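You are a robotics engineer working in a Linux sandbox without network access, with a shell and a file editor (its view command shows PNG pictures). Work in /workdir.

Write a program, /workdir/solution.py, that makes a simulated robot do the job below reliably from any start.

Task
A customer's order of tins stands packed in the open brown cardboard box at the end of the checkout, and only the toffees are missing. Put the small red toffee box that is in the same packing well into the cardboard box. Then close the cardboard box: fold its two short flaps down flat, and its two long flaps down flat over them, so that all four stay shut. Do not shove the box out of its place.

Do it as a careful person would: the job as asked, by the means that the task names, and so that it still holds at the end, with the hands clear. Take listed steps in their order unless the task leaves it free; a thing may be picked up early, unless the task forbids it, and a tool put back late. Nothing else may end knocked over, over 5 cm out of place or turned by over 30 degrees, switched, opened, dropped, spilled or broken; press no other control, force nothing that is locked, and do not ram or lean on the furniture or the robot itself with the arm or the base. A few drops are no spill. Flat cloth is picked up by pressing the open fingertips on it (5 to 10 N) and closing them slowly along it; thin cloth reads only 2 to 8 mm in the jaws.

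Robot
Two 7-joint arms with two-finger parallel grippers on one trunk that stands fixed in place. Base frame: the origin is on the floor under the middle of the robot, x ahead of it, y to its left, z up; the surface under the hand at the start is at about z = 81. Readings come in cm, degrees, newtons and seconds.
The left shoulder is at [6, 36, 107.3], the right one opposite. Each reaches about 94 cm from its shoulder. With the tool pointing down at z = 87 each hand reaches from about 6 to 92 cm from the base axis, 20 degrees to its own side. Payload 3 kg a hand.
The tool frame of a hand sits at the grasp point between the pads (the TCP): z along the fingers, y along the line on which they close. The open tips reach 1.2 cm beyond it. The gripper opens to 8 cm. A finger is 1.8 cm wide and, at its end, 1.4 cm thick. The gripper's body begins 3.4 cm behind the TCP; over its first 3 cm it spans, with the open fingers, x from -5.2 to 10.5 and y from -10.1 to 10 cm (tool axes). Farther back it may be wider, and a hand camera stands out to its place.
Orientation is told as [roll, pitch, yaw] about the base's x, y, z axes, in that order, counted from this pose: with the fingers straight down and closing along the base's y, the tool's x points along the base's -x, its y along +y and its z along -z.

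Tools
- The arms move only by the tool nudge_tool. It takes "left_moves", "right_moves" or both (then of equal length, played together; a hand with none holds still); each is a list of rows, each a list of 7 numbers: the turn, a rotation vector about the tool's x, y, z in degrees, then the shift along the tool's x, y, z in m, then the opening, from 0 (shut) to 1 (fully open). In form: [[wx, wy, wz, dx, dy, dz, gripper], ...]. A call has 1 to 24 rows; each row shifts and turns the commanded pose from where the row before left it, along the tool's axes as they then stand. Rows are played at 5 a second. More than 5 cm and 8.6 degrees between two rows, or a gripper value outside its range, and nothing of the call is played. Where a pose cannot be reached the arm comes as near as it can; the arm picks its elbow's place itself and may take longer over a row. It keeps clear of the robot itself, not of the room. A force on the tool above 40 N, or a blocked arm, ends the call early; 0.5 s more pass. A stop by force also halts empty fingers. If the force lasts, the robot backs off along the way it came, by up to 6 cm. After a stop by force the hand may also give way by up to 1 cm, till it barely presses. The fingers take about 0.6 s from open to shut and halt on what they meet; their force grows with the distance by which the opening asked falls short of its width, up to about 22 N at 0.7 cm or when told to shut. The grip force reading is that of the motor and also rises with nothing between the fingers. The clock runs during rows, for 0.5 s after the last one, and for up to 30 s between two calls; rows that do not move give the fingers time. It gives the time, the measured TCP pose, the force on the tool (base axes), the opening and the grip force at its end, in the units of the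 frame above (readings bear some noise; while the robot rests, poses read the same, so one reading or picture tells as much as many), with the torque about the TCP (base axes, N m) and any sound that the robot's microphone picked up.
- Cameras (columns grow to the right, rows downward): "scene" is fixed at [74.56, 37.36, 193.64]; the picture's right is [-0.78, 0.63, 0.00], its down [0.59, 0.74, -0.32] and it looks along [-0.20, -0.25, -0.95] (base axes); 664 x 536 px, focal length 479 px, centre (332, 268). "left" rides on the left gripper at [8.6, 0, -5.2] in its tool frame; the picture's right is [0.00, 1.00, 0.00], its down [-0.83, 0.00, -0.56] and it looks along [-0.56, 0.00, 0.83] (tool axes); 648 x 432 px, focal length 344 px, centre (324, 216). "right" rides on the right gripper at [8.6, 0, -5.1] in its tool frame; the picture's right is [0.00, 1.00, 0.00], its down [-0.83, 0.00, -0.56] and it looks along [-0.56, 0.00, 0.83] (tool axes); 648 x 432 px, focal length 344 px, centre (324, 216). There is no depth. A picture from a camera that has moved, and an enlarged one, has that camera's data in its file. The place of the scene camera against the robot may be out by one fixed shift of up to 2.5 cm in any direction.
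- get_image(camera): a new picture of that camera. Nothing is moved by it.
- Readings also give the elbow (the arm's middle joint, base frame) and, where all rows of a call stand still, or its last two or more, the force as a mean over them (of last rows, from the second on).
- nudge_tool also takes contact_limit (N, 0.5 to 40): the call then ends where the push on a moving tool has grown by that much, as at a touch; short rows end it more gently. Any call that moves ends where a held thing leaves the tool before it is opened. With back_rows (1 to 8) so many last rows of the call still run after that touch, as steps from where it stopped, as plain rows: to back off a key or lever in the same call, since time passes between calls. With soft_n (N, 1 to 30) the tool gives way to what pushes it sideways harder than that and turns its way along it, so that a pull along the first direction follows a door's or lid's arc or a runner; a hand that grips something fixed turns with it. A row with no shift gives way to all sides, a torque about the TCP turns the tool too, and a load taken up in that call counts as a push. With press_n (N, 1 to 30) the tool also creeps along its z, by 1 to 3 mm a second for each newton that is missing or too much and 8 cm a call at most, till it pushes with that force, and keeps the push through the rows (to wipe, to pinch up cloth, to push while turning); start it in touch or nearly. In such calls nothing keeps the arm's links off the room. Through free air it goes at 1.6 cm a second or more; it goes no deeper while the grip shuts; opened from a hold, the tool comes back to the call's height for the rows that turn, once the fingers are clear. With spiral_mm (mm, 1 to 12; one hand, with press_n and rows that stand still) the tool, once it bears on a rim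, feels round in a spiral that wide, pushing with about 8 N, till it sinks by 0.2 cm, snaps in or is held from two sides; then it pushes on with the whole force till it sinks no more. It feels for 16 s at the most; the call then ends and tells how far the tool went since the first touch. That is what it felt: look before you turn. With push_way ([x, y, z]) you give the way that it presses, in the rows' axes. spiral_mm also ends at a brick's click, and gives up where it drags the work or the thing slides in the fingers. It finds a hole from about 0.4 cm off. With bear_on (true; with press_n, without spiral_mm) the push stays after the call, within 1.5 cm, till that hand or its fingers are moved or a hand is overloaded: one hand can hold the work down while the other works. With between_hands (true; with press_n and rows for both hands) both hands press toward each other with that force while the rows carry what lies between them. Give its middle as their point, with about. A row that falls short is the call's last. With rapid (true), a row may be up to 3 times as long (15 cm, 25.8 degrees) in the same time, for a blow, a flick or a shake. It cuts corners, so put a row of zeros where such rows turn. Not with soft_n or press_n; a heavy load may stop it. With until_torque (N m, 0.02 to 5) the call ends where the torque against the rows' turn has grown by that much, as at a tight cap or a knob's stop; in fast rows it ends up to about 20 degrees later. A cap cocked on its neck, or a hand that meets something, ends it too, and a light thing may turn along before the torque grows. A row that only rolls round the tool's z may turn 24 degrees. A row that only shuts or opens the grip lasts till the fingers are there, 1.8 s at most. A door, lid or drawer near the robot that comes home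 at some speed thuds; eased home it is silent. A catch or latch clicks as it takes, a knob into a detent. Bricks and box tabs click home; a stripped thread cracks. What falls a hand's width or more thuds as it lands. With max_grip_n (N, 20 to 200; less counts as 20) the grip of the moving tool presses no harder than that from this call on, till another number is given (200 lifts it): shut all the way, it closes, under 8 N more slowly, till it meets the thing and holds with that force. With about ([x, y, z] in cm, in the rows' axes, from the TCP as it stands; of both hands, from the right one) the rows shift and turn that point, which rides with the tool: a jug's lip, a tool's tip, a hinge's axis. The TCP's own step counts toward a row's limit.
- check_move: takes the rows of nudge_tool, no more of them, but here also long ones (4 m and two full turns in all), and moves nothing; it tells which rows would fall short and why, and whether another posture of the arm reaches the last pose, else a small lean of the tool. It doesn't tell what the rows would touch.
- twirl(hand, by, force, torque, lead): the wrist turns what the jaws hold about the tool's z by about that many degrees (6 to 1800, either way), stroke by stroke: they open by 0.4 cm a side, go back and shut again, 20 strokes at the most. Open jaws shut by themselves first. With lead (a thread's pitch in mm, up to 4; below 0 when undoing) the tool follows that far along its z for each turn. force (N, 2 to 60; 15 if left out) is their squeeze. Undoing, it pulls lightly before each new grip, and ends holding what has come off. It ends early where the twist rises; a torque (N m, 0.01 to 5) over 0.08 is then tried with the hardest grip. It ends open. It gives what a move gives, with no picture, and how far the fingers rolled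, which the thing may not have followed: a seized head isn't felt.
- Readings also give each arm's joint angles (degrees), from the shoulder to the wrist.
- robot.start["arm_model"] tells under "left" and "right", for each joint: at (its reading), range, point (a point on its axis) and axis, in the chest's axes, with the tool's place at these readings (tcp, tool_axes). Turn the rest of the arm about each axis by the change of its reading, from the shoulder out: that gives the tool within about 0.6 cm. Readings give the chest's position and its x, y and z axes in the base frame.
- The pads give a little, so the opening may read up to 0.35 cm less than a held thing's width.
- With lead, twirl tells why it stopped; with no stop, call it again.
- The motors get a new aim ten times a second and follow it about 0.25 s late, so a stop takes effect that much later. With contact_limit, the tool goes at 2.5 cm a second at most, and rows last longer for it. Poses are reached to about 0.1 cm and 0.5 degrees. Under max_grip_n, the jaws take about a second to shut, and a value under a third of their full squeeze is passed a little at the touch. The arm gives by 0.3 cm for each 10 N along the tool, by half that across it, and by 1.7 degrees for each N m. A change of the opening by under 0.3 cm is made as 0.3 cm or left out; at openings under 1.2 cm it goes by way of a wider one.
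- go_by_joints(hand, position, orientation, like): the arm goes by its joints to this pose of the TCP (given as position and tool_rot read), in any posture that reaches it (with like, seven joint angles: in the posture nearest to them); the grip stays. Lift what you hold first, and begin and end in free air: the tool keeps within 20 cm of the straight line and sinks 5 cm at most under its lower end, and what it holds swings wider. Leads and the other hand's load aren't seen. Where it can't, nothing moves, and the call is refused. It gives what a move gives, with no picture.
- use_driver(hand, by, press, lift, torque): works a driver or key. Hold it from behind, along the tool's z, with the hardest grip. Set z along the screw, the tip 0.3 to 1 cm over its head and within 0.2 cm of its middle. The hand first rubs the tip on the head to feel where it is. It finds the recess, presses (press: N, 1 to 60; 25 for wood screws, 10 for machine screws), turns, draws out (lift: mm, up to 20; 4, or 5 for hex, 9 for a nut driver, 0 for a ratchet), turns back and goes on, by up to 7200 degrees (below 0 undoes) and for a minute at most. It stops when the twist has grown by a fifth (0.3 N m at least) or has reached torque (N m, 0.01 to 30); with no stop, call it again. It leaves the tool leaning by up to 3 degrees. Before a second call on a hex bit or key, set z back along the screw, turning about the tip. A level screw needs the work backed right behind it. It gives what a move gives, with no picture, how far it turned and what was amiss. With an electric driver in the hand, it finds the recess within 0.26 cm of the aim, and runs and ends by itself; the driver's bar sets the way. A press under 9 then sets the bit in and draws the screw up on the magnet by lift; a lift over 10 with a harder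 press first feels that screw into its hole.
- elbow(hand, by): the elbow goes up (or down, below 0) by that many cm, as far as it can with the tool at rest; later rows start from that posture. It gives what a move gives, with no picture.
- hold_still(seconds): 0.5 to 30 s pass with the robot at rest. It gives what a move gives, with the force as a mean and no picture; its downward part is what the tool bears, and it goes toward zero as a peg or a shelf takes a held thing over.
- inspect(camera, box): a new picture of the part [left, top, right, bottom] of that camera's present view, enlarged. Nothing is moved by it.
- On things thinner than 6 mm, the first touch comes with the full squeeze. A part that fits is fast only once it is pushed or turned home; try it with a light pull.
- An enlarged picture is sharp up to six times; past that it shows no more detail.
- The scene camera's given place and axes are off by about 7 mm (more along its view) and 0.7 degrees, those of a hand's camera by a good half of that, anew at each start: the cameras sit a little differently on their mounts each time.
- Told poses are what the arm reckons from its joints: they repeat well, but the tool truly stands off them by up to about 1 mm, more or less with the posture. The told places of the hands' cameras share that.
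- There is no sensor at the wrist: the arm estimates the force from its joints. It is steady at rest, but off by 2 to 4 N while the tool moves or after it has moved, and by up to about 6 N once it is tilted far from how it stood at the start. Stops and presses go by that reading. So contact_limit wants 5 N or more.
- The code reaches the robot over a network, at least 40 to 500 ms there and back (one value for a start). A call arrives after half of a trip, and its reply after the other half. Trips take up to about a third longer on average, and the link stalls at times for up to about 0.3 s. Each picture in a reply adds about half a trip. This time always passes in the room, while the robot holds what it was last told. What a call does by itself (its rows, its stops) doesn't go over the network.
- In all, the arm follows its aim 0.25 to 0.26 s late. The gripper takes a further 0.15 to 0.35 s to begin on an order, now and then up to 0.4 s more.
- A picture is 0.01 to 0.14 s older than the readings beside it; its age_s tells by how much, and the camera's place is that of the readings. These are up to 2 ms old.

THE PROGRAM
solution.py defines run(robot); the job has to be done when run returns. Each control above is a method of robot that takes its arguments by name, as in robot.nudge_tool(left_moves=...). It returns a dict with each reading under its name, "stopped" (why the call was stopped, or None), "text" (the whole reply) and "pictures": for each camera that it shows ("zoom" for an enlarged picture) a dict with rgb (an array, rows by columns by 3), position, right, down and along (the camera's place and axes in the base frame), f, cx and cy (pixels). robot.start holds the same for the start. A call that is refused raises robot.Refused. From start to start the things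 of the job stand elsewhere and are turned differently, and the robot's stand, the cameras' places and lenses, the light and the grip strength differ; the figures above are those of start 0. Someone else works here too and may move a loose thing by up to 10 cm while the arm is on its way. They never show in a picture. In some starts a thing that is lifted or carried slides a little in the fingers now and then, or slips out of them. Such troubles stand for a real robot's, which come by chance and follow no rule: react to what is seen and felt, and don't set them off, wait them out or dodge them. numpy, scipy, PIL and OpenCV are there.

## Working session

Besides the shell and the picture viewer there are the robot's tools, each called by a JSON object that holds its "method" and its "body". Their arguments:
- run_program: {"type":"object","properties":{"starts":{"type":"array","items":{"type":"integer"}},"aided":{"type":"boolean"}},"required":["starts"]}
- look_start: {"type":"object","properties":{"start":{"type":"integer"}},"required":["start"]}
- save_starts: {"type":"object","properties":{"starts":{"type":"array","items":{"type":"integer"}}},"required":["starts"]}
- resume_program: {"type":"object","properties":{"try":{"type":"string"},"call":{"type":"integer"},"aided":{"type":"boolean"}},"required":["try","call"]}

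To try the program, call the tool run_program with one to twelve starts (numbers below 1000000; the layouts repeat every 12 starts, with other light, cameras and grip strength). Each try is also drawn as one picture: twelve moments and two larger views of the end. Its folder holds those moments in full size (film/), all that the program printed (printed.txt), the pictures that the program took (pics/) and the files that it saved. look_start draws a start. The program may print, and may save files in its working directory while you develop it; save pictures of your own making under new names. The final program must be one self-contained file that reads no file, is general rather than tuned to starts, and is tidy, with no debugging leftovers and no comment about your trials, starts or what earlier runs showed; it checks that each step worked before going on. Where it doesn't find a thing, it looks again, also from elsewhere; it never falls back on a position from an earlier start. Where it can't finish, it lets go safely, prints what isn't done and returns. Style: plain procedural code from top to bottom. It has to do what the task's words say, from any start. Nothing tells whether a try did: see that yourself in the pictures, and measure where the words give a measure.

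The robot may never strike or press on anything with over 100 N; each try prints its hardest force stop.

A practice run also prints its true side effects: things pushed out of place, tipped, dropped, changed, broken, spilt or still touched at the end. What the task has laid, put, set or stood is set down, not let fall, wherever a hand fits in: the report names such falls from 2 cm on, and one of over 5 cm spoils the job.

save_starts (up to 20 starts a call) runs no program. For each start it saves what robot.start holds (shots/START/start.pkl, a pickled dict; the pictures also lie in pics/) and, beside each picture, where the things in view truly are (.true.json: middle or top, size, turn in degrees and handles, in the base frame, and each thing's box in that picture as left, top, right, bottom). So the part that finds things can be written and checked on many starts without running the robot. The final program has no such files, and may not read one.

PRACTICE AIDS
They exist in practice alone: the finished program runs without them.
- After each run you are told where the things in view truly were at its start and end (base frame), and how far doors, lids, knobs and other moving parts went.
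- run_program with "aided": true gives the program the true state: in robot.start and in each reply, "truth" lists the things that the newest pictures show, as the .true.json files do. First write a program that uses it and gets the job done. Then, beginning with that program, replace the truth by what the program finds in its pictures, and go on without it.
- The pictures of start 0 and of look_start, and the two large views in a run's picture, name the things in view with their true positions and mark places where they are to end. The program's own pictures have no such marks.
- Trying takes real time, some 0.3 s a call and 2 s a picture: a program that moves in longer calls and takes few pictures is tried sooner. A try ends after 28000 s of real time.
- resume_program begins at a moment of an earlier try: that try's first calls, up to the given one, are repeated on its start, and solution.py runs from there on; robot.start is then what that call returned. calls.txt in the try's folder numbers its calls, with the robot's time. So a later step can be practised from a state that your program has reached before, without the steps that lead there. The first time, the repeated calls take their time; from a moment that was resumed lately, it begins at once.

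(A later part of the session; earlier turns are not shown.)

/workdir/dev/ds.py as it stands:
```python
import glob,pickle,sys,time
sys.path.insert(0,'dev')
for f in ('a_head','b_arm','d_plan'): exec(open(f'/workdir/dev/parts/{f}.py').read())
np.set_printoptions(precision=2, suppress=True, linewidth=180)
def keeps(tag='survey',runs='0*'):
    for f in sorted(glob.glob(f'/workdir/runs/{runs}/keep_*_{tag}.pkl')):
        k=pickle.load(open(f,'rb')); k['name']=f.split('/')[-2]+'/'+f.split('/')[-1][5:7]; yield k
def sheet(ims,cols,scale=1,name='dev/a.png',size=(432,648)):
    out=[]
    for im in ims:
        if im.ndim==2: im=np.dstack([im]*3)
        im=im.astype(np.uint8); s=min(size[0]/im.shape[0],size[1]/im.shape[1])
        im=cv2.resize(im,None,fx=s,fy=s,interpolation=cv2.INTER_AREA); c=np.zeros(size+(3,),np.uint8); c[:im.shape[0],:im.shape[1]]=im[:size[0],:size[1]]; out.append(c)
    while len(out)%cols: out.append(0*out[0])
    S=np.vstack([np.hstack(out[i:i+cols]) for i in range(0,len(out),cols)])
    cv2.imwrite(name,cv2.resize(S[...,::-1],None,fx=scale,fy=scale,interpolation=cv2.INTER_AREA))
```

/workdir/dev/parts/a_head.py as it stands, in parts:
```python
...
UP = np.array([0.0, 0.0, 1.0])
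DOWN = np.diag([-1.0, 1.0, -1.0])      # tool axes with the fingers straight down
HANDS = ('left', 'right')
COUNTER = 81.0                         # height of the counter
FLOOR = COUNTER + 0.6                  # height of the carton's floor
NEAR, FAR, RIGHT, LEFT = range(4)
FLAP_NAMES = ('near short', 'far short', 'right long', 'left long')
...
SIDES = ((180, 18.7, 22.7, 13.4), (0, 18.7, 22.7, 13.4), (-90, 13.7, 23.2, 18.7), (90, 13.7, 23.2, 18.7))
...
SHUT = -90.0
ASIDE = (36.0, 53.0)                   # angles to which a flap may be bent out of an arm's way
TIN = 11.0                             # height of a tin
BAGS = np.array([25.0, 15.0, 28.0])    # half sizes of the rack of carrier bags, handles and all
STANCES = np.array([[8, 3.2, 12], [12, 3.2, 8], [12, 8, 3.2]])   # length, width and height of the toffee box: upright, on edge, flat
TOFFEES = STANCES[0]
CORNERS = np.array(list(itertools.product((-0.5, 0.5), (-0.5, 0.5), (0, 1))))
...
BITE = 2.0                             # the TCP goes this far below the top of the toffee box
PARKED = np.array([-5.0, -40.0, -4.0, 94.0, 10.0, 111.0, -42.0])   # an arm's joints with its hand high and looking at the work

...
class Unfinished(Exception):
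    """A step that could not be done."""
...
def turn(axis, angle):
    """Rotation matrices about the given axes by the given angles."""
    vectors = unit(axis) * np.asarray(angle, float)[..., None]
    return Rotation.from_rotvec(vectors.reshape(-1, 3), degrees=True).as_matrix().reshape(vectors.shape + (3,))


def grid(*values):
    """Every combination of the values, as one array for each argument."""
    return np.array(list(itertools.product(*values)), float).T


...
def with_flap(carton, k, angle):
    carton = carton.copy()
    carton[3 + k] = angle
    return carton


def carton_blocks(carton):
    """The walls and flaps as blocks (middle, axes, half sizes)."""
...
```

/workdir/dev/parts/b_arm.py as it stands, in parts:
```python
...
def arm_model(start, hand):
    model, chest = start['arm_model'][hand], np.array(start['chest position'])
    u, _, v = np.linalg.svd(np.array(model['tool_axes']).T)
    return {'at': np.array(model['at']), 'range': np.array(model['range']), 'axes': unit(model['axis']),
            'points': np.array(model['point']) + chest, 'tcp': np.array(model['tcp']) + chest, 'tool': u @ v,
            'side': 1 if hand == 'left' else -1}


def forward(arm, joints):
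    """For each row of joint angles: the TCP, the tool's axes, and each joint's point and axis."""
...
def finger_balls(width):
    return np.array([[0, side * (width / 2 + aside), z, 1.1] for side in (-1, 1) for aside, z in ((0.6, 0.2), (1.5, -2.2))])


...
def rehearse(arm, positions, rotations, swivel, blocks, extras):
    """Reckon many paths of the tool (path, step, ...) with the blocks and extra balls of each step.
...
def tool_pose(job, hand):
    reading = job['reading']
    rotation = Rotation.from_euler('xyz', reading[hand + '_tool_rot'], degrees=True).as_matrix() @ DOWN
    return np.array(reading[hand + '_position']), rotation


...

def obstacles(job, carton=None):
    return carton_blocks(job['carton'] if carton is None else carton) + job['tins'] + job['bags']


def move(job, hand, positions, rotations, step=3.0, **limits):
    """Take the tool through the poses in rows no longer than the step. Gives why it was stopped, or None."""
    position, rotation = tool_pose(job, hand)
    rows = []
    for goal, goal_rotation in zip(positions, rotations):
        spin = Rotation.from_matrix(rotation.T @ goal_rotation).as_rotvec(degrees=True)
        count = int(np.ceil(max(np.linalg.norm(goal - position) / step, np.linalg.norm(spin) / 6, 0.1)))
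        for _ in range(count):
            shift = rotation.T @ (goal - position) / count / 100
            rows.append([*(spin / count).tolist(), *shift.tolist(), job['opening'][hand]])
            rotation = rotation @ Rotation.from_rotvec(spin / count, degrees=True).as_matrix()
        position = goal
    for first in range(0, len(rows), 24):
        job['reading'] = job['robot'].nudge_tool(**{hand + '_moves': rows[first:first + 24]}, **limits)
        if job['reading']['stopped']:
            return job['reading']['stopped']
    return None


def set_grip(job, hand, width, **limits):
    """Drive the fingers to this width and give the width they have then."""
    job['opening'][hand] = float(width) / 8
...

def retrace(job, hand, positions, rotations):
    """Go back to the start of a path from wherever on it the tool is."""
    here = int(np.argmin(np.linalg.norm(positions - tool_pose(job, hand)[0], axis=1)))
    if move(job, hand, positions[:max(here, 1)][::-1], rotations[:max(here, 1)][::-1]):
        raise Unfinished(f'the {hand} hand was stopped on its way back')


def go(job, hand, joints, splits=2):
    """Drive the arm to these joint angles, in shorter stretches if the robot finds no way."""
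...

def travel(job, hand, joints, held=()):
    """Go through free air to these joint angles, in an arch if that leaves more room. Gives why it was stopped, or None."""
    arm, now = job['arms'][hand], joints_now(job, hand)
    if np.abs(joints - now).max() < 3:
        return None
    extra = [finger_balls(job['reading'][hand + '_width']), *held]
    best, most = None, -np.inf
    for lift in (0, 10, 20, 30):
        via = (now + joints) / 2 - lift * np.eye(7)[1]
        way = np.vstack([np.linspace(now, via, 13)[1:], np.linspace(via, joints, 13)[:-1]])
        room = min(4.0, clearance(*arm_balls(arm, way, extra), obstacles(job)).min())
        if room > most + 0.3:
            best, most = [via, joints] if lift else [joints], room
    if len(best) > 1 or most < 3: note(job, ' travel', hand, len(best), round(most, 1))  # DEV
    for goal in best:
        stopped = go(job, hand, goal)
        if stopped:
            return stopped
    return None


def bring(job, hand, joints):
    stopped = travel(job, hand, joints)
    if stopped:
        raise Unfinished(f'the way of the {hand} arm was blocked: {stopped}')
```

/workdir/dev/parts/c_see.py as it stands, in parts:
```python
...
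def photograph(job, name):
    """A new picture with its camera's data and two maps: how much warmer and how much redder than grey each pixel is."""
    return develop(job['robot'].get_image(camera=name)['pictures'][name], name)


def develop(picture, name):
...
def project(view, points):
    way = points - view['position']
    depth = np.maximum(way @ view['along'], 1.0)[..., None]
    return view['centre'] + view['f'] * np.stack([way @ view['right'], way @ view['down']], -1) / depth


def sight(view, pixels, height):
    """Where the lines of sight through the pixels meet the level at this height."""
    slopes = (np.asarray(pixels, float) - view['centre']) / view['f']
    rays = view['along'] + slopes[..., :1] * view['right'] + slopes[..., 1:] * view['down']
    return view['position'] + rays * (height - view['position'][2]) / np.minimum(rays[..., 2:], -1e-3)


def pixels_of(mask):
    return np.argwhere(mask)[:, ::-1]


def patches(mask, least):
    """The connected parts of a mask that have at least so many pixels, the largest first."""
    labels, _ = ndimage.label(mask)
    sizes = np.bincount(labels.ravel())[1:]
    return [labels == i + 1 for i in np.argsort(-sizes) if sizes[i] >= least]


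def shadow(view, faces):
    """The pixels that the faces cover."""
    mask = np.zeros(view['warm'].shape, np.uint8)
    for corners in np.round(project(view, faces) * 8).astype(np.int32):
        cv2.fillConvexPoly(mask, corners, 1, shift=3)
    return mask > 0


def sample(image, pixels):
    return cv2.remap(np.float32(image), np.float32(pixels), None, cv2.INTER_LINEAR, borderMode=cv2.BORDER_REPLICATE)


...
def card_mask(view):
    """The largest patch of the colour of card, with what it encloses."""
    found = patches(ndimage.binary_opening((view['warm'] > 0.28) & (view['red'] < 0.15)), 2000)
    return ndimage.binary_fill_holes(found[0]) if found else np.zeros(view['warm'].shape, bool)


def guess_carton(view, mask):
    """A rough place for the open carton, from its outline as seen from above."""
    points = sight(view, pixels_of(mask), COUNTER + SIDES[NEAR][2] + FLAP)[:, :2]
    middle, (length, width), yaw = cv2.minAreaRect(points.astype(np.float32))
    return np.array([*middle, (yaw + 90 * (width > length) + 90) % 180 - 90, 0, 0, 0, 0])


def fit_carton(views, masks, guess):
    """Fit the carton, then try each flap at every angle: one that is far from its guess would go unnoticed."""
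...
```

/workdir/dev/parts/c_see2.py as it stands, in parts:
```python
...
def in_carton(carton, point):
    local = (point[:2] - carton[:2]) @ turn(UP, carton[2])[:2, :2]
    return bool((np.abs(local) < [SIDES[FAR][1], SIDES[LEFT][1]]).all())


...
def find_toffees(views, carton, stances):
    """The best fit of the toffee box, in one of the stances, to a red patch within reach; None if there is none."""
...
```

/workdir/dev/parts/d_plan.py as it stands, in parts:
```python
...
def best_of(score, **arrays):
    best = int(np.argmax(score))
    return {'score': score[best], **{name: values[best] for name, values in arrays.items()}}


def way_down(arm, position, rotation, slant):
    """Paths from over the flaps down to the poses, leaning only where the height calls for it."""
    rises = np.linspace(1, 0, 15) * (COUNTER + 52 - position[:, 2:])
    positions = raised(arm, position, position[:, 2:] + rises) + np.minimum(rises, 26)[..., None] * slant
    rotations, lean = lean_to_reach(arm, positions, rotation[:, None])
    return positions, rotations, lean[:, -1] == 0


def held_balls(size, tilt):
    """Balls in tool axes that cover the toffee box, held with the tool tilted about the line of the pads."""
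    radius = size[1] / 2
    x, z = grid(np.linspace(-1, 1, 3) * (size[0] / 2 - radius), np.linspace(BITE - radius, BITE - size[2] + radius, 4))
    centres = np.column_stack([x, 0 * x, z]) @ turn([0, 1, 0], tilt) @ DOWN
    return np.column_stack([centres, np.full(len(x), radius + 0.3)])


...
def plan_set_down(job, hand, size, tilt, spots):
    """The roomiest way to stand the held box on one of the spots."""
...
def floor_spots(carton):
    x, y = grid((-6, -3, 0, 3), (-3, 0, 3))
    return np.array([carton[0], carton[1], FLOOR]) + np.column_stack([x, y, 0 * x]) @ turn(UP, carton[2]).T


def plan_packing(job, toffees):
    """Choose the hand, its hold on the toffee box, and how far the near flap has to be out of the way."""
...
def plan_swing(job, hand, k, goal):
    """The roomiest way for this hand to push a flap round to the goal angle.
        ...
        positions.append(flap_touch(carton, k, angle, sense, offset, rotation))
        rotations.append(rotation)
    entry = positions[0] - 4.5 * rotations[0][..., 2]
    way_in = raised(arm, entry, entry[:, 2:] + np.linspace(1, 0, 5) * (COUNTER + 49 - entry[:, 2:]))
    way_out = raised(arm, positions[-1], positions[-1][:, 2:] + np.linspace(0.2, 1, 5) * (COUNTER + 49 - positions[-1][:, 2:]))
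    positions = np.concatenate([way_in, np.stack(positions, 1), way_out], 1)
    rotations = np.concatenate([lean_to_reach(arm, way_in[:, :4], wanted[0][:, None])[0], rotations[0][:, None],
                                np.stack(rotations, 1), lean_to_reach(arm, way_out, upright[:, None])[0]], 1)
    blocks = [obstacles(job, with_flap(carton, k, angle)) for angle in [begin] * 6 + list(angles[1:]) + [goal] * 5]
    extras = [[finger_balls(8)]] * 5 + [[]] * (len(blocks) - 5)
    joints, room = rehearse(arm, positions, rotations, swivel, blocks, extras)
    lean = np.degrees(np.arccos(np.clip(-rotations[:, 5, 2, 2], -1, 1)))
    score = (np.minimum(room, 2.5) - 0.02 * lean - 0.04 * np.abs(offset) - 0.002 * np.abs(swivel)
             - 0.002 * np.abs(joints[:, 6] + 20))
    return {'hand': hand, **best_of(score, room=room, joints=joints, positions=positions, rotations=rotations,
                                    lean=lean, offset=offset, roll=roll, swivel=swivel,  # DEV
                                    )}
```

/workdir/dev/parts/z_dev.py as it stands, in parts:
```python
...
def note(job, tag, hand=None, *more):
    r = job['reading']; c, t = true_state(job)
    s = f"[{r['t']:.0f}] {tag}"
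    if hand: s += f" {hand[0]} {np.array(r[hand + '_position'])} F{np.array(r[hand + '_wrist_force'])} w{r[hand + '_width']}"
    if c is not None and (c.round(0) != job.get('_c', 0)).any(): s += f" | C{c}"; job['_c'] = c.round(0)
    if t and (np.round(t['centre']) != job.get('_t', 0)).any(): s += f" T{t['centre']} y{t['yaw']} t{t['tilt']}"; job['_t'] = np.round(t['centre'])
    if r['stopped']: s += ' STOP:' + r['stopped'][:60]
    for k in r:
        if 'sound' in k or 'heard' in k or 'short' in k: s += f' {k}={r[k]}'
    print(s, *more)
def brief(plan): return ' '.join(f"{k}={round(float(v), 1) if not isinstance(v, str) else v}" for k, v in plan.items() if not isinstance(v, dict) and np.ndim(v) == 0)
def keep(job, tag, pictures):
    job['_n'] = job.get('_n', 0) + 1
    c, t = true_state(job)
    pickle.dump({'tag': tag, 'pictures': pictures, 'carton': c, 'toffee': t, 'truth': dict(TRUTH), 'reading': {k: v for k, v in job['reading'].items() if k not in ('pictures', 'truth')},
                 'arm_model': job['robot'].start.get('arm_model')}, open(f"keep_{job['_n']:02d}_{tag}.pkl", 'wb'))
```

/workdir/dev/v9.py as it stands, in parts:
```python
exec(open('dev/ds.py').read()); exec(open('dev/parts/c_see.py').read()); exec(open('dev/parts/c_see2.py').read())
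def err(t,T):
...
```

View /workdir/dev/a.png

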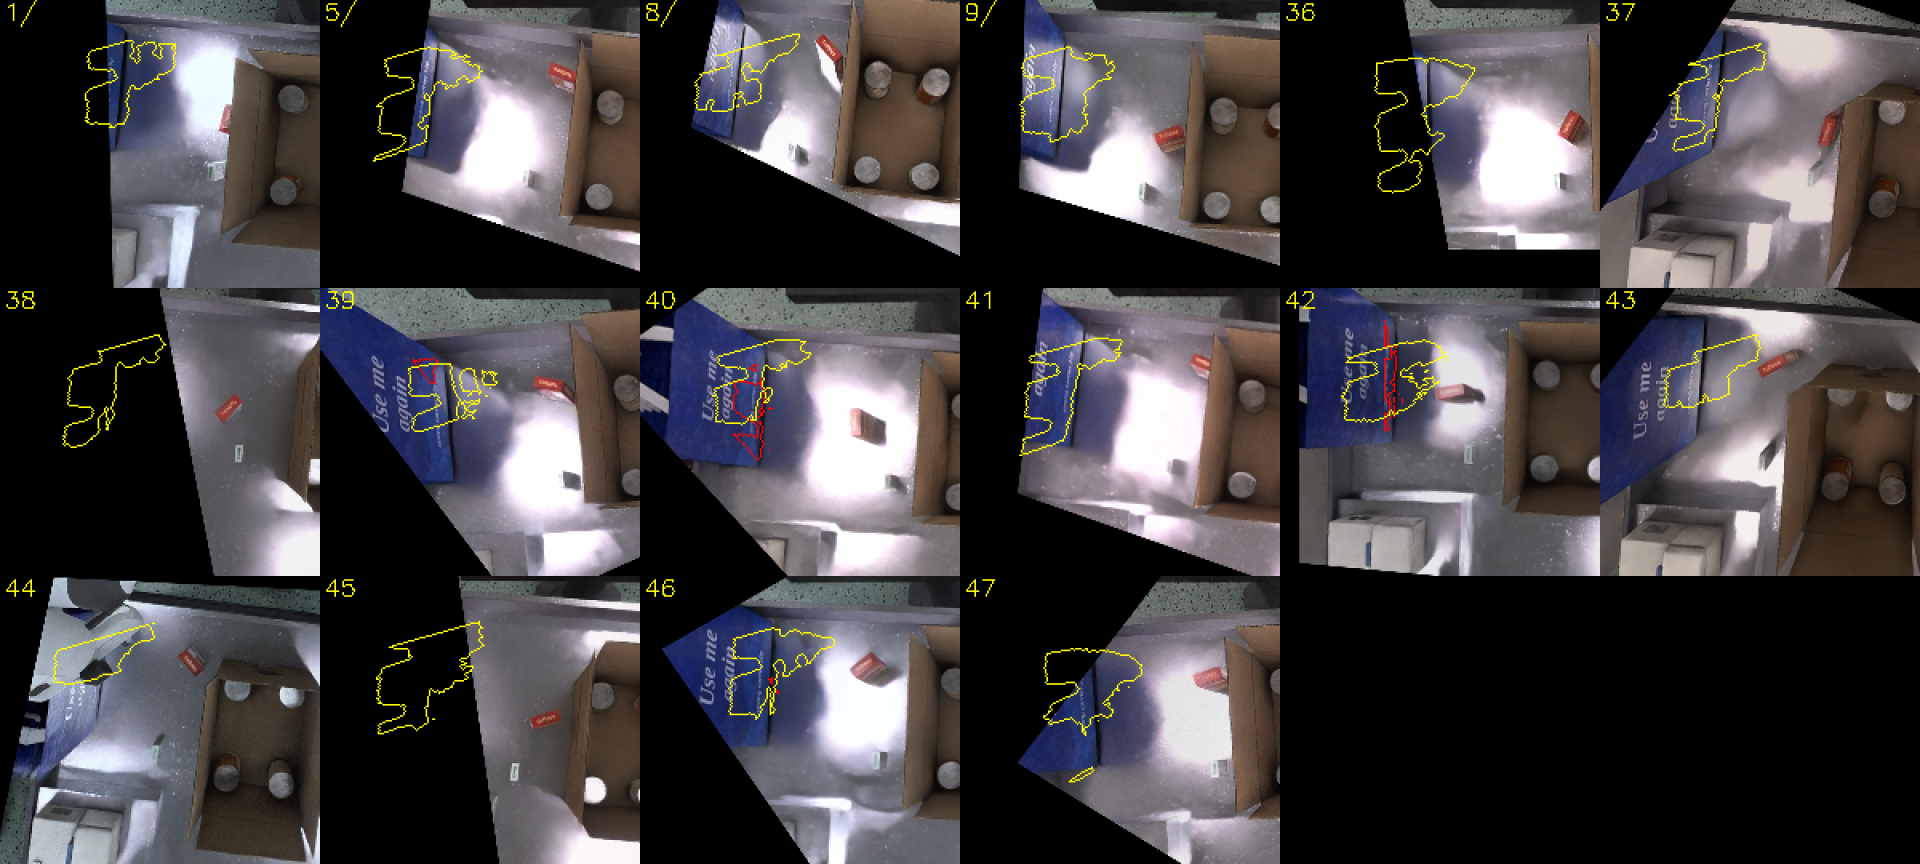

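```bash
cd /workdir/dev/parts; cat > c_see3.py <<'EOF'


def find_bags(views, carton):
    """A block for the rack of blue carrier bags, which begins where a plumb line shows blue from foot to head."""
    x, y = grid(range(20, 110, 2), range(-90, 90, 2))
    feet, found = np.column_stack([x, y, 0 * x + COUNTER]), np.zeros(len(x), bool)
    for view in views:
        blue = np.pad(ndimage.binary_fill_holes(view['blue'] > 0.45)[1:-1, 1:-1], 1)
        found |= sample(blue, project(view, feet[:, None] + np.linspace(0, 35, 8)[:, None] * UP)).mean(1) > 0.9
    if found.sum() < 10:
        return []
    front = np.median(feet[found], axis=0)
    return [(front + [0, np.sign(front[1] - carton[1]) * (BAGS[1] - 4), BAGS[2]], np.eye(3), BAGS)]


def find_tins(view, carton):
    """Middles and half sizes, in the carton's axes, of whatever is not card in a view into it from above."""
    axes, middle = turn(UP, carton[2]), np.r_[carton[:2], 0]
    inside = CORNERS[[0, 2, 6, 4]] * [2 * SIDES[FAR][1] - 2, 2 * SIDES[LEFT][1] - 2, 0] + (FLOOR + TIN) * UP
    lids = shadow(view, [middle + inside @ axes.T]) & (view['warm'] < 0.15)
    tins = []
    for patch in patches(ndimage.binary_opening(lids, iterations=3), 300):
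        points = (sight(view, pixels_of(patch), FLOOR + TIN) - middle) @ axes
        low, high = points.min(0) - TIN * UP, points.max(0)
        tins.append(((low + high) / 2, (high - low) / 2))
    return tins
EOF
python - <<'EOF'
s=open('a_head.py').read()
s=s.replace("BAGS = np.array([25.0, 15.0, 28.0])","BAGS = np.array([24.0, 15.0, 28.0])")
s=s.replace("PARKED = np.array","CAMERA = np.array([8.6, 0.0, -5.2])    # a hand's camera in tool axes; it looks 34 degrees back from the fingers\nPARKED = np.array")
open('a_head.py','w').write(s)
s=open('b_arm.py').read()
s=s.replace("""def obstacles(job, carton=None):
    return carton_blocks(job['carton'] if carton is None else carton) + job['tins'] + job['bags']
""","""def holding(job, hand):
    return job['opening'][hand] == 0 and job['reading'][hand + '_width'] > 2


def obstacles(job):
    carton = job['carton']
    if carton is None:
        return []
    axes = turn(UP, carton[2])
    tins = [(np.r_[carton[:2], 0] + axes @ middle, axes, half) for middle, half in job['tins']]
    return carton_blocks(carton) + tins + job['bags']
""")
s=s.replace("def travel(job, hand, joints, held=()):","def travel(job, hand, joints):")
s=s.replace("extra = [finger_balls(job['reading'][hand + '_width']), *held]","extra = [finger_balls(job['reading'][hand + '_width'])] + [job['held']] * holding(job, hand)")
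s=s.replace("""def retrace(job, hand, positions, rotations):
    \"\"\"Go back to the start of a path from wherever on it the tool is.\"\"\"
    here = int(np.argmin(np.linalg.norm(positions - tool_pose(job, hand)[0], axis=1)))
    if move(job, hand, positions[:max(here, 1)][::-1], rotations[:max(here, 1)][::-1]):
        raise Unfinished(f'the {hand} hand was stopped on its way back')
""","""def retrace(job, hand, positions, rotations):
    \"\"\"Go back to the start of a path from wherever on it the tool is, also after a stop or two.\"\"\"
    for _ in range(3):
        here = max(1, int(np.argmin(np.linalg.norm(positions - tool_pose(job, hand)[0], axis=1))))
        if not move(job, hand, positions[:here][::-1], rotations[:here][::-1]):
            return
    raise Unfinished(f'the {hand} hand was stopped on its way back')
""")
s=s.replace("""        if job['reading']['stopped']:
            return job['reading']['stopped']
    return None


def set_grip""","""        if job['reading']['stopped']:
            note(job, '  stop', hand)  # DEV
            return job['reading']['stopped']
    return None


def set_grip""")
s=s.replace("""    stopped = travel(job, hand, joints)
    if stopped:
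        raise Unfinished(f'the way of the {hand} arm was blocked: {stopped}')""","""    if travel(job, hand, joints) and travel(job, hand, joints):
        raise Unfinished(f'the way of the {hand} arm is blocked')""")
open('b_arm.py','w').write(s)
s=open('d_plan.py').read()
s=s.replace("blocks = [obstacles(job, with_flap(carton, k, angle)) for angle in [begin] * 6 + list(angles[1:]) + [goal] * 5]",
"angles = np.r_[[begin] * 6, angles[1:], [goal] * 5]\n    blocks = [obstacles({**job, 'carton': with_flap(carton, k, angle)}) for angle in angles]")
s=s.replace("return {'hand': hand, **best_of(score, room=room, joints=joints, positions=positions, rotations=rotations,","return {'hand': hand, 'angles': angles, **best_of(score, room=room, joints=joints, positions=positions, rotations=rotations,")
s=s.replace("def way_down(","""def plan_lookout(job, hand, point):
    \"\"\"The handiest posture in which the hand's camera looks straight down on the point.\"\"\"
    yaw, swivel = grid(range(0, 360, 30), (-40, 0, 40))
    rotations = turn(UP, yaw) @ turn([0, 1, 0], 34) @ DOWN
    positions = np.r_[point[:2], COUNTER + 60] - rotations @ CAMERA
    joints, room = rehearse(job['arms'][hand], positions[:, None], rotations[:, None], swivel, [obstacles(job)], [[finger_balls(8)]])
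    return {'hand': hand, **best_of(np.minimum(room, 4) - 0.01 * np.abs(joints - PARKED).sum(1), room=room, joints=joints)}


def way_down(""",1)
open('d_plan.py','w').write(s)
EOF
cat > e_job.py <<'EOF'


# ---------------------------------------------------------------- looking round

def park(job):
    for hand in HANDS:
        bring(job, hand, PARKED)


def peer(job, point):
    """A list with one picture from straight above the point, or an empty one if no hand gets there."""
    plan = max((plan_lookout(job, hand, point) for hand in HANDS), key=lambda plan: plan['score'])
    note(job, 'peer', None, point[:2], brief(plan))  # DEV
    if plan['room'] < 2:
        return []
    bring(job, plan['hand'], plan['joints'])
    view = photograph(job, plan['hand'])
    keep(job, 'peer')  # DEV
    park(job)
    return [view]


def survey(job):
    """Park the arms and find the carton and its flaps anew, if need be with pictures from other places."""
    park(job)
    views = [photograph(job, name) for name in ('scene', *HANDS)]
    keep(job, 'survey')  # DEV
    for lookout in (None, (60, 15), (50, -20), (50, 45)):
        views += peer(job, lookout) if lookout else []
        masks = [card_mask(view) for view in views]
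        guesses = [guess_carton(view, mask) for view, mask in zip(views, masks) if view['along'][2] < -0.85 and mask.any()]
        if job['carton'] is not None:
            guesses = [job['carton']] + [np.r_[guess[:3], job['carton'][3:]] for guess in guesses]
        for guess in guesses:
            carton, shifts, share = fit_carton(views, masks, guess)
            note(job, 'survey', None, carton, round(share, 2))  # DEV
            if share > 0.7:
                job['carton'] = carton
                job['views'] = [{**view, 'position': view['position'] + shift} for view, shift in zip(views, shifts)]
                return
    raise Unfinished('the cardboard box cannot be made out')


def locate_toffees(job):
    """The toffee box as the last survey shows it, or else as it shows from above the carton or from round about."""
    carton, views = job['carton'], list(job['views'])
    for offset in (None, (0, 0), (-5, -30), (-5, 30), (-25, 0)):
        views += peer(job, carton[:2] + turn(UP, carton[2])[:2, :2] @ offset) if offset else []
        toffees = find_toffees(views, carton, STANCES)
        note(job, 'toffees', None, toffees)  # DEV
        if toffees:
            return toffees
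    raise Unfinished('the toffee box is nowhere to be seen')


# ---------------------------------------------------------------- the flaps

def best_swing(job, k, goal):
    return max((plan_swing(job, hand, k, goal) for hand in HANDS), key=lambda plan: plan['score'])


def swing(job, k, goal, plan):
    """Push a flap round and look at the outcome. A flap counts as shut only where the hand has felt it reach its stop."""
    hand, positions, rotations = plan['hand'], plan['positions'], plan['rotations']
    note(job, f'swing {k} {goal}', None, brief(plan))  # DEV
    if plan['room'] < 0:
        raise Unfinished(f'no arm has room to push the {FLAP_NAMES[k]} flap')
    bring(job, hand, plan['joints'])
    stopped = move(job, hand, positions[:-6], rotations[:-6], contact_limit=9)
    if not stopped and goal == SHUT:
        stopped = move(job, hand, [positions[-6], positions[-6] - UP], [rotations[-6]] * 2, step=0.2, contact_limit=7)
    elif not stopped:
        stopped = move(job, hand, positions[-6:-5], rotations[-6:-5], contact_limit=9)
    distances = np.linalg.norm(positions[:-5] - tool_pose(job, hand)[0], axis=1)
    note(job, ' arc', hand, tool_pose(job, hand)[0] - positions[-6])  # DEV
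    if stopped or goal != SHUT:
        job['carton'] = with_flap(job['carton'], k, plan['angles'][np.argmin(distances)])
    if distances[-1] > 1.5:
        retrace(job, hand, positions[:-5], rotations[:-5])
    else:
        retrace(job, hand, positions[:-7:-1], rotations[:-7:-1])
    survey(job)


def bend_aside(job, k, angle):
    for _ in range(3):
        swing(job, k, angle, best_swing(job, k, angle))
        if job['carton'][3 + k] > angle - 8:
            return
    raise Unfinished(f'the {FLAP_NAMES[k]} flap does not bend out of the way')


def is_shut(job, k):
    return job['carton'][3 + k] < SHUT + 8


def fold(job, k):
    for _ in range(3):
        plan = best_swing(job, k, SHUT)
        side = LEFT if plan['hand'] == 'left' else RIGHT
        if plan['room'] < 0.8 and k == FAR and job['carton'][3 + side] < ASIDE[0] - 8:
            bend_aside(job, side, ASIDE[0])
            plan = best_swing(job, k, SHUT)
        swing(job, k, SHUT, plan)
        if is_shut(job, k):
            return
    raise Unfinished(f'the {FLAP_NAMES[k]} flap does not stay shut')


# ---------------------------------------------------------------- the toffee box

def pick(job, hand, toffees, plan):
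    """Go down, look again, grip the toffee box and lift it. The hand comes back empty if the box is not as expected."""
    positions, rotations = plan['positions'], plan['rotations']
    bring(job, hand, plan['joints'])
    stopped = move(job, hand, positions[:-4], rotations[:-4], contact_limit=10)
    seen = find_toffees([photograph(job, hand)], job['carton'], [toffees['size']])
    keep(job, 'near')  # DEV
    note(job, ' near', hand, seen)  # DEV
    if seen and not stopped:
        shift, spin = seen['top'] - toffees['top'], (seen['yaw'] - toffees['yaw'] + 90) % 180 - 90
        if np.linalg.norm(shift) < 2.5 and abs(spin) < 20:
            share = np.clip(np.arange(len(positions)) - len(positions) + 5, 0, 2) / 2
            positions, rotations = positions + share[:, None] * shift, turn(UP, share * spin) @ rotations
            if not move(job, hand, positions[-4:], rotations[-4:], contact_limit=7):
                width = set_grip(job, hand, 0, max_grip_n=20)
                note(job, ' grip', hand)  # DEV
                if abs(width - toffees['size'][1]) > 0.6:
                    set_grip(job, hand, 8)
    retrace(job, hand, positions, rotations)
    note(job, ' lifted', hand)  # DEV


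def set_down(job, hand, plan):
    """Carry the toffee box along the plan and let go once it stands. If it meets something sooner, it comes up again."""
    positions, rotations = plan['positions'], plan['rotations']
    if travel(job, hand, plan['joints']):
        note(job, ' carry stopped', hand)  # DEV
        return
    if not move(job, hand, positions[:-1], rotations[:-1], contact_limit=10):
        move(job, hand, [positions[-1], positions[-1] - 1.5 * UP], [rotations[-1]] * 2, step=0.3, contact_limit=6)
    note(job, ' set', hand, tool_pose(job, hand)[0] - positions[-1])  # DEV
    if np.linalg.norm(tool_pose(job, hand)[0] - positions[-1]) < 3.5:
        set_grip(job, hand, 5.5)
    retrace(job, hand, positions, rotations)


def pack(job):
    """Get the toffee box into the carton. Each round begins with a look, as the box may have been moved or have slipped."""
    for _ in range(8):
        toffees = locate_toffees(job)
        if in_carton(job['carton'], toffees['top']):
            return
        if toffees['size'][2] < 4:
            raise Unfinished('flat')
        plan = plan_packing(job, toffees)
        note(job, 'pack', None, brief(plan), brief(plan.get('pick', {})))  # DEV
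        if plan['room'] < 0:
            raise Unfinished('no arm has room to take the toffee box into the carton')
        if plan['aside'] > job['carton'][3 + NEAR]:
            bend_aside(job, NEAR, plan['aside'])
            continue
        hand = plan['hand']
        job['held'], job['way back'] = held_balls(toffees['size'], plan['tilt']), plan['pick']
        pick(job, hand, toffees, plan['pick'])
        for _ in range(3):
            if holding(job, hand):
                down = plan_set_down(job, hand, toffees['size'], plan['tilt'], floor_spots(job['carton']))
                if down['room'] > 0:
                    set_down(job, hand, down)
            if not holding(job, hand):
                set_grip(job, hand, 8)
            survey(job)
            if not holding(job, hand):
                break
        else:
            raise Unfinished('something is in the way inside the carton')
    raise Unfinished('the toffee box could not be brought into the carton')


# ---------------------------------------------------------------- the job

def let_go(job):
    """Put back what a hand still holds, and clear the hands."""
    try:
        for hand in HANDS:
            if holding(job, hand):
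                set_down(job, hand, job['way back'])
        park(job)
    except (Unfinished, job['robot'].Refused) as why:
        print('The hands could not be cleared:', why)


def run(robot):
    job = {'robot': robot, 'reading': robot.start, 'arms': {hand: arm_model(robot.start, hand) for hand in HANDS},
           'opening': {hand: 1.0 for hand in HANDS}, 'carton': None, 'tins': [], 'bags': []}
    undone = 'packing the toffee box and closing the carton'
    try:
        survey(job)
        job['bags'] = find_bags(job['views'], job['carton'])
        for view in peer(job, job['carton']):
            job['tins'] = find_tins(view, job['carton'])
        note(job, 'things', None, [b[0] for b in job['bags']], np.array(job['tins']).reshape(-1, 6).round(1).tolist())  # DEV
        pack(job)
        undone = 'closing the carton'
        for k in (NEAR, FAR, RIGHT, LEFT):
            fold(job, k)
        job['reading'] = robot.hold_still(seconds=3)
        survey(job)
        for k in (RIGHT, LEFT):
            if not is_shut(job, k):
                fold(job, k)
        print('The toffee box is packed and the carton is shut.')
    except (Unfinished, robot.Refused) as why:
        print(f'Not done: {undone}; {why}.')
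        let_go(job)
EOF
python - <<'EOF'
s=open('c_see.py').read()
s=s.replace("""    return develop(job['robot'].get_image(camera=name)['pictures'][name], name)
""","""    picture = job['robot'].get_image(camera=name)['pictures'][name]
    job.setdefault('_pics', {})[name] = picture  # DEV
    return develop(picture, name)
""")
open('c_see.py','w').write(s)
s=open('z_dev.py').read()
s=s.replace("    print(s, *more)\n","    print(s, *more, file=open('log.txt', 'a'))\n")
s=s.replace("def keep(job, tag, pictures):\n","def keep(job, tag):\n    pictures = job.pop('_pics')\n")
s=s.replace("'carton': c,","'carton': c, 'estimate': job['carton'],")
open('z_dev.py','w').write(s)
EOF
cat > ../build.sh <<'EOF'
cd /workdir/dev/parts; cat a_head.py b_arm.py c_see.py c_see2.py c_see3.py d_plan.py e_job.py z_dev.py > ../../solution.py; cd /workdir; python -c "import solution" && wc -l solution.py
EOF
bash ../build.sh
cd /workdir; cat > dev/t12.py <<'EOF'
exec(open('dev/ds.py').read())
for f in ('c_see','c_see2','c_see3'): exec(open(f'dev/parts/{f}.py').read())
for k in keeps('survey','009*'):
    if not k['name'].endswith('/01'): continue
    views=[develop(p,n) for n,p in k['pictures'].items()]
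    st={'arm_model':k['arm_model'],'chest position':k['reading']['chest position']}
    c=k['carton']; T=k['toffee']
    job={'arms':{h:arm_model(st,h) for h in HANDS},'carton':c,'tins':[(np.array([13*x,8*y,87.1]),np.array([3.7,3.7,5.5])) for x in (-1,1) for y in (-1,1)],'bags':find_bags(views,c)}
    print(k['name'],job['bags'][0][0],[round(v['along'][2],2) for v in views])
    for off in ((0,0),(-5,-30),(-5,30),(-25,0)):
        p=max((plan_lookout(job,h,c[:2]+turn(UP,c[2])[:2,:2]@off) for h in HANDS),key=lambda p:p['score'])
        print('   ',off,p['hand'],round(p['room'],1),p['joints'].round(0), (forward(job['arms'][p['hand']],p['joints'][None])[1][0]@[-.56,0,.83]))
    t0=time.time();p=plan_packing(job,dict(top=np.r_[T['centre'][:2],93],yaw=T['yaw'],size=TOFFEES)); print('   ',{a:b for a,b in p.items() if a!='pick'},round(time.time()-t0,1))
EOF
python dev/t12.py 2>&1 | head -40
```

```text
972 solution.py
009_start36/01 [ 54. -63. 109.] [np.float64(-0.95), np.float64(-0.6), np.float64(-0.6)]
    (0, 0) left 15.4 [ 26.   3.  -3.  84. -34.  88. -97.] [-0. -0. -1.]
    (-5, -30) right 14.4 [  47.    8.   -4.   79.  -32.   83. -106.] [-0.  0. -1.]
    (-5, 30) left 15.2 [ -4.  -2.  -2.  90. -34.  88. -96.] [ 0. -0. -1.]
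    (-25, 0) left 13.2 [ 29.  -7.   2.  90. -20. 126. -37.] [ 0. -0. -1.]
    {'hand': 'left', 'tilt': -18, 'aside': np.float64(7.0), 'room': np.float64(2.486304318194125), 'score': np.float64(2.416304318194125)} 1.2
009_start37/01 [ 50. -71. 109.] [np.float64(-0.91), np.float64(-0.6), np.float64(-0.61)]
    (0, 0) left 15.3 [  39.    8.   -4.   80.  -31.   78. -112.] [-0. -0. -1.]
    (-5, -30) right 15.2 [ 35.  -1.  -2.  88. -34.  94. -89.] [-0.  0. -1.]
    (-5, 30) left 15.2 [ 16.  12.  -3.  71. -33. 103. -84.] [ 0. -0. -1.]
    (-25, 0) left 13.4 [  1. -18.  43. 100. -21. 101. -81.] [-0. -0. -1.]
    {'hand': 'left', 'tilt': 18, 'aside': 36.0, 'room': np.float64(2.4974220287705506), 'score': np.float64(1.6874220287705506)} 7.0
009_start38/01 [ 52. -73. 109.] [np.float64(-0.96), np.float64(-0.6), np.float64(-0.61)]
    (0, 0) left 15.2 [  34.   -1.   -2.   91.  -31.   74. -114.] [-0. -0. -1.]
    (-5, -30) right 15.2 [ 41.   2.  -2.  84. -34.  98. -85.] [-0.  0. -1.]
    (-5, 30) left 15.2 [ 10.   6.  -3.  79. -34.  98. -86.] [ 0. -0. -1.]
    (-25, 0) left 13.2 [ -2. -11.  44.  91. -21. 117. -57.] [ 0. -0. -1.]
    {'hand': 'left', 'tilt': -18, 'aside': np.float64(7.0), 'room': np.float64(2.350484532600161), 'score': np.float64(2.2804845326001613)} 2.4
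009_start39/01 [ 52. -67. 109.] [np.float64(-0.93), np.float64(-0.6), np.float64(-0.6)]
    (0, 0) left 15.4 [  31.   -0.   -3.   91.  -30.   72. -117.] [-0. -0. -1.]
    (-5, -30) right 14.2 [  35.   -1.   -2.   91.  -31.   75. -113.] [-0.  0. -1.]
    (-5, 30) left 15.2 [  8.  -1.  -1.  88. -34.  96. -86.] [ 0. -0. -1.]
    (-25, 0) left 13.2 [  2.  -3.  44.  85. -25. 120. -53.] [ 0. -0. -1.]
    {'hand': 'left', 'tilt': 18, 'aside': np.float64(7.0), 'room': np.float64(2.466270265412997), 'score': np.float64(2.3962702654129973)} 3.4
009_start40/01 [ 52. -69. 109.] [np.float64(-0.96), np.float64(-0.6), np.float64(-0.6)]
    (0, 0) left 15.3 [  29.    4.   -4.   85.  -29.   72. -120.] [-0. -0. -1.]
    (-5, -30) right 15.2 [  38.   -1.   -2.   91.  -32.   76. -111.] [-0.  0. -1.]
    (-5, 30) left 15.5 [   2.   -2.   -2.   93.  -30.   73. -115.] [-0. -0. -1.]
    (-25, 0) left 13.2 [ -7.  -7.  44.  89. -25. 115. -61.] [ 0. -0. -1.]
    {'hand': 'left', 'tilt': 0, 'aside': 36.0, 'room': np.float64(2.9743793366237865), 'score': np.float64(2.6143793366237866)} 4.8
009_start41/01 [ 52. -73. 109.] [np.float64(-0.96), np.float64(-0.6), np.float64(-0.6)]
    (0, 0) left 15.2 [  40.   17.   -5.   68.  -29.   81. -114.] [-0. -0. -1.]
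    (-5, -30) right 15.2 [ 32.   0.  -2.  87. -34.  92. -92.] [-0.  0. -1.]
    (-5, 30) left 15.5 [  15.    3.   -3.   86.  -32.   81. -106.] [-0. -0. -1.]
    (-25, 0) left 13.4 [  5.  -9.  43.  93. -27. 103. -77.] [-0. -0. -1.]
    {'hand': 'left', 'tilt': -18, 'aside': 36.0, 'room': np.float64(2.982518589327385), 'score': np.float64(2.622518589327385)} 5.2
009_start42/01 [ 50. -71. 109.] [np.float64(-0.99), np.float64(-0.6), np.float64(-0.6)]
    (0, 0) left 15.3 [  47.   13.   -5.   73.  -31.   84. -107.] [-0. -0. -1.]
    (-5, -30) right 15.1 [ 28.   6.  -2.  77. -32. 110. -72.] [ 0.  0. -1.]
    (-5, 30) left 15.2 [ 24.   6.  -2.  78. -33. 107. -75.] [-0. -0. -1.]
```

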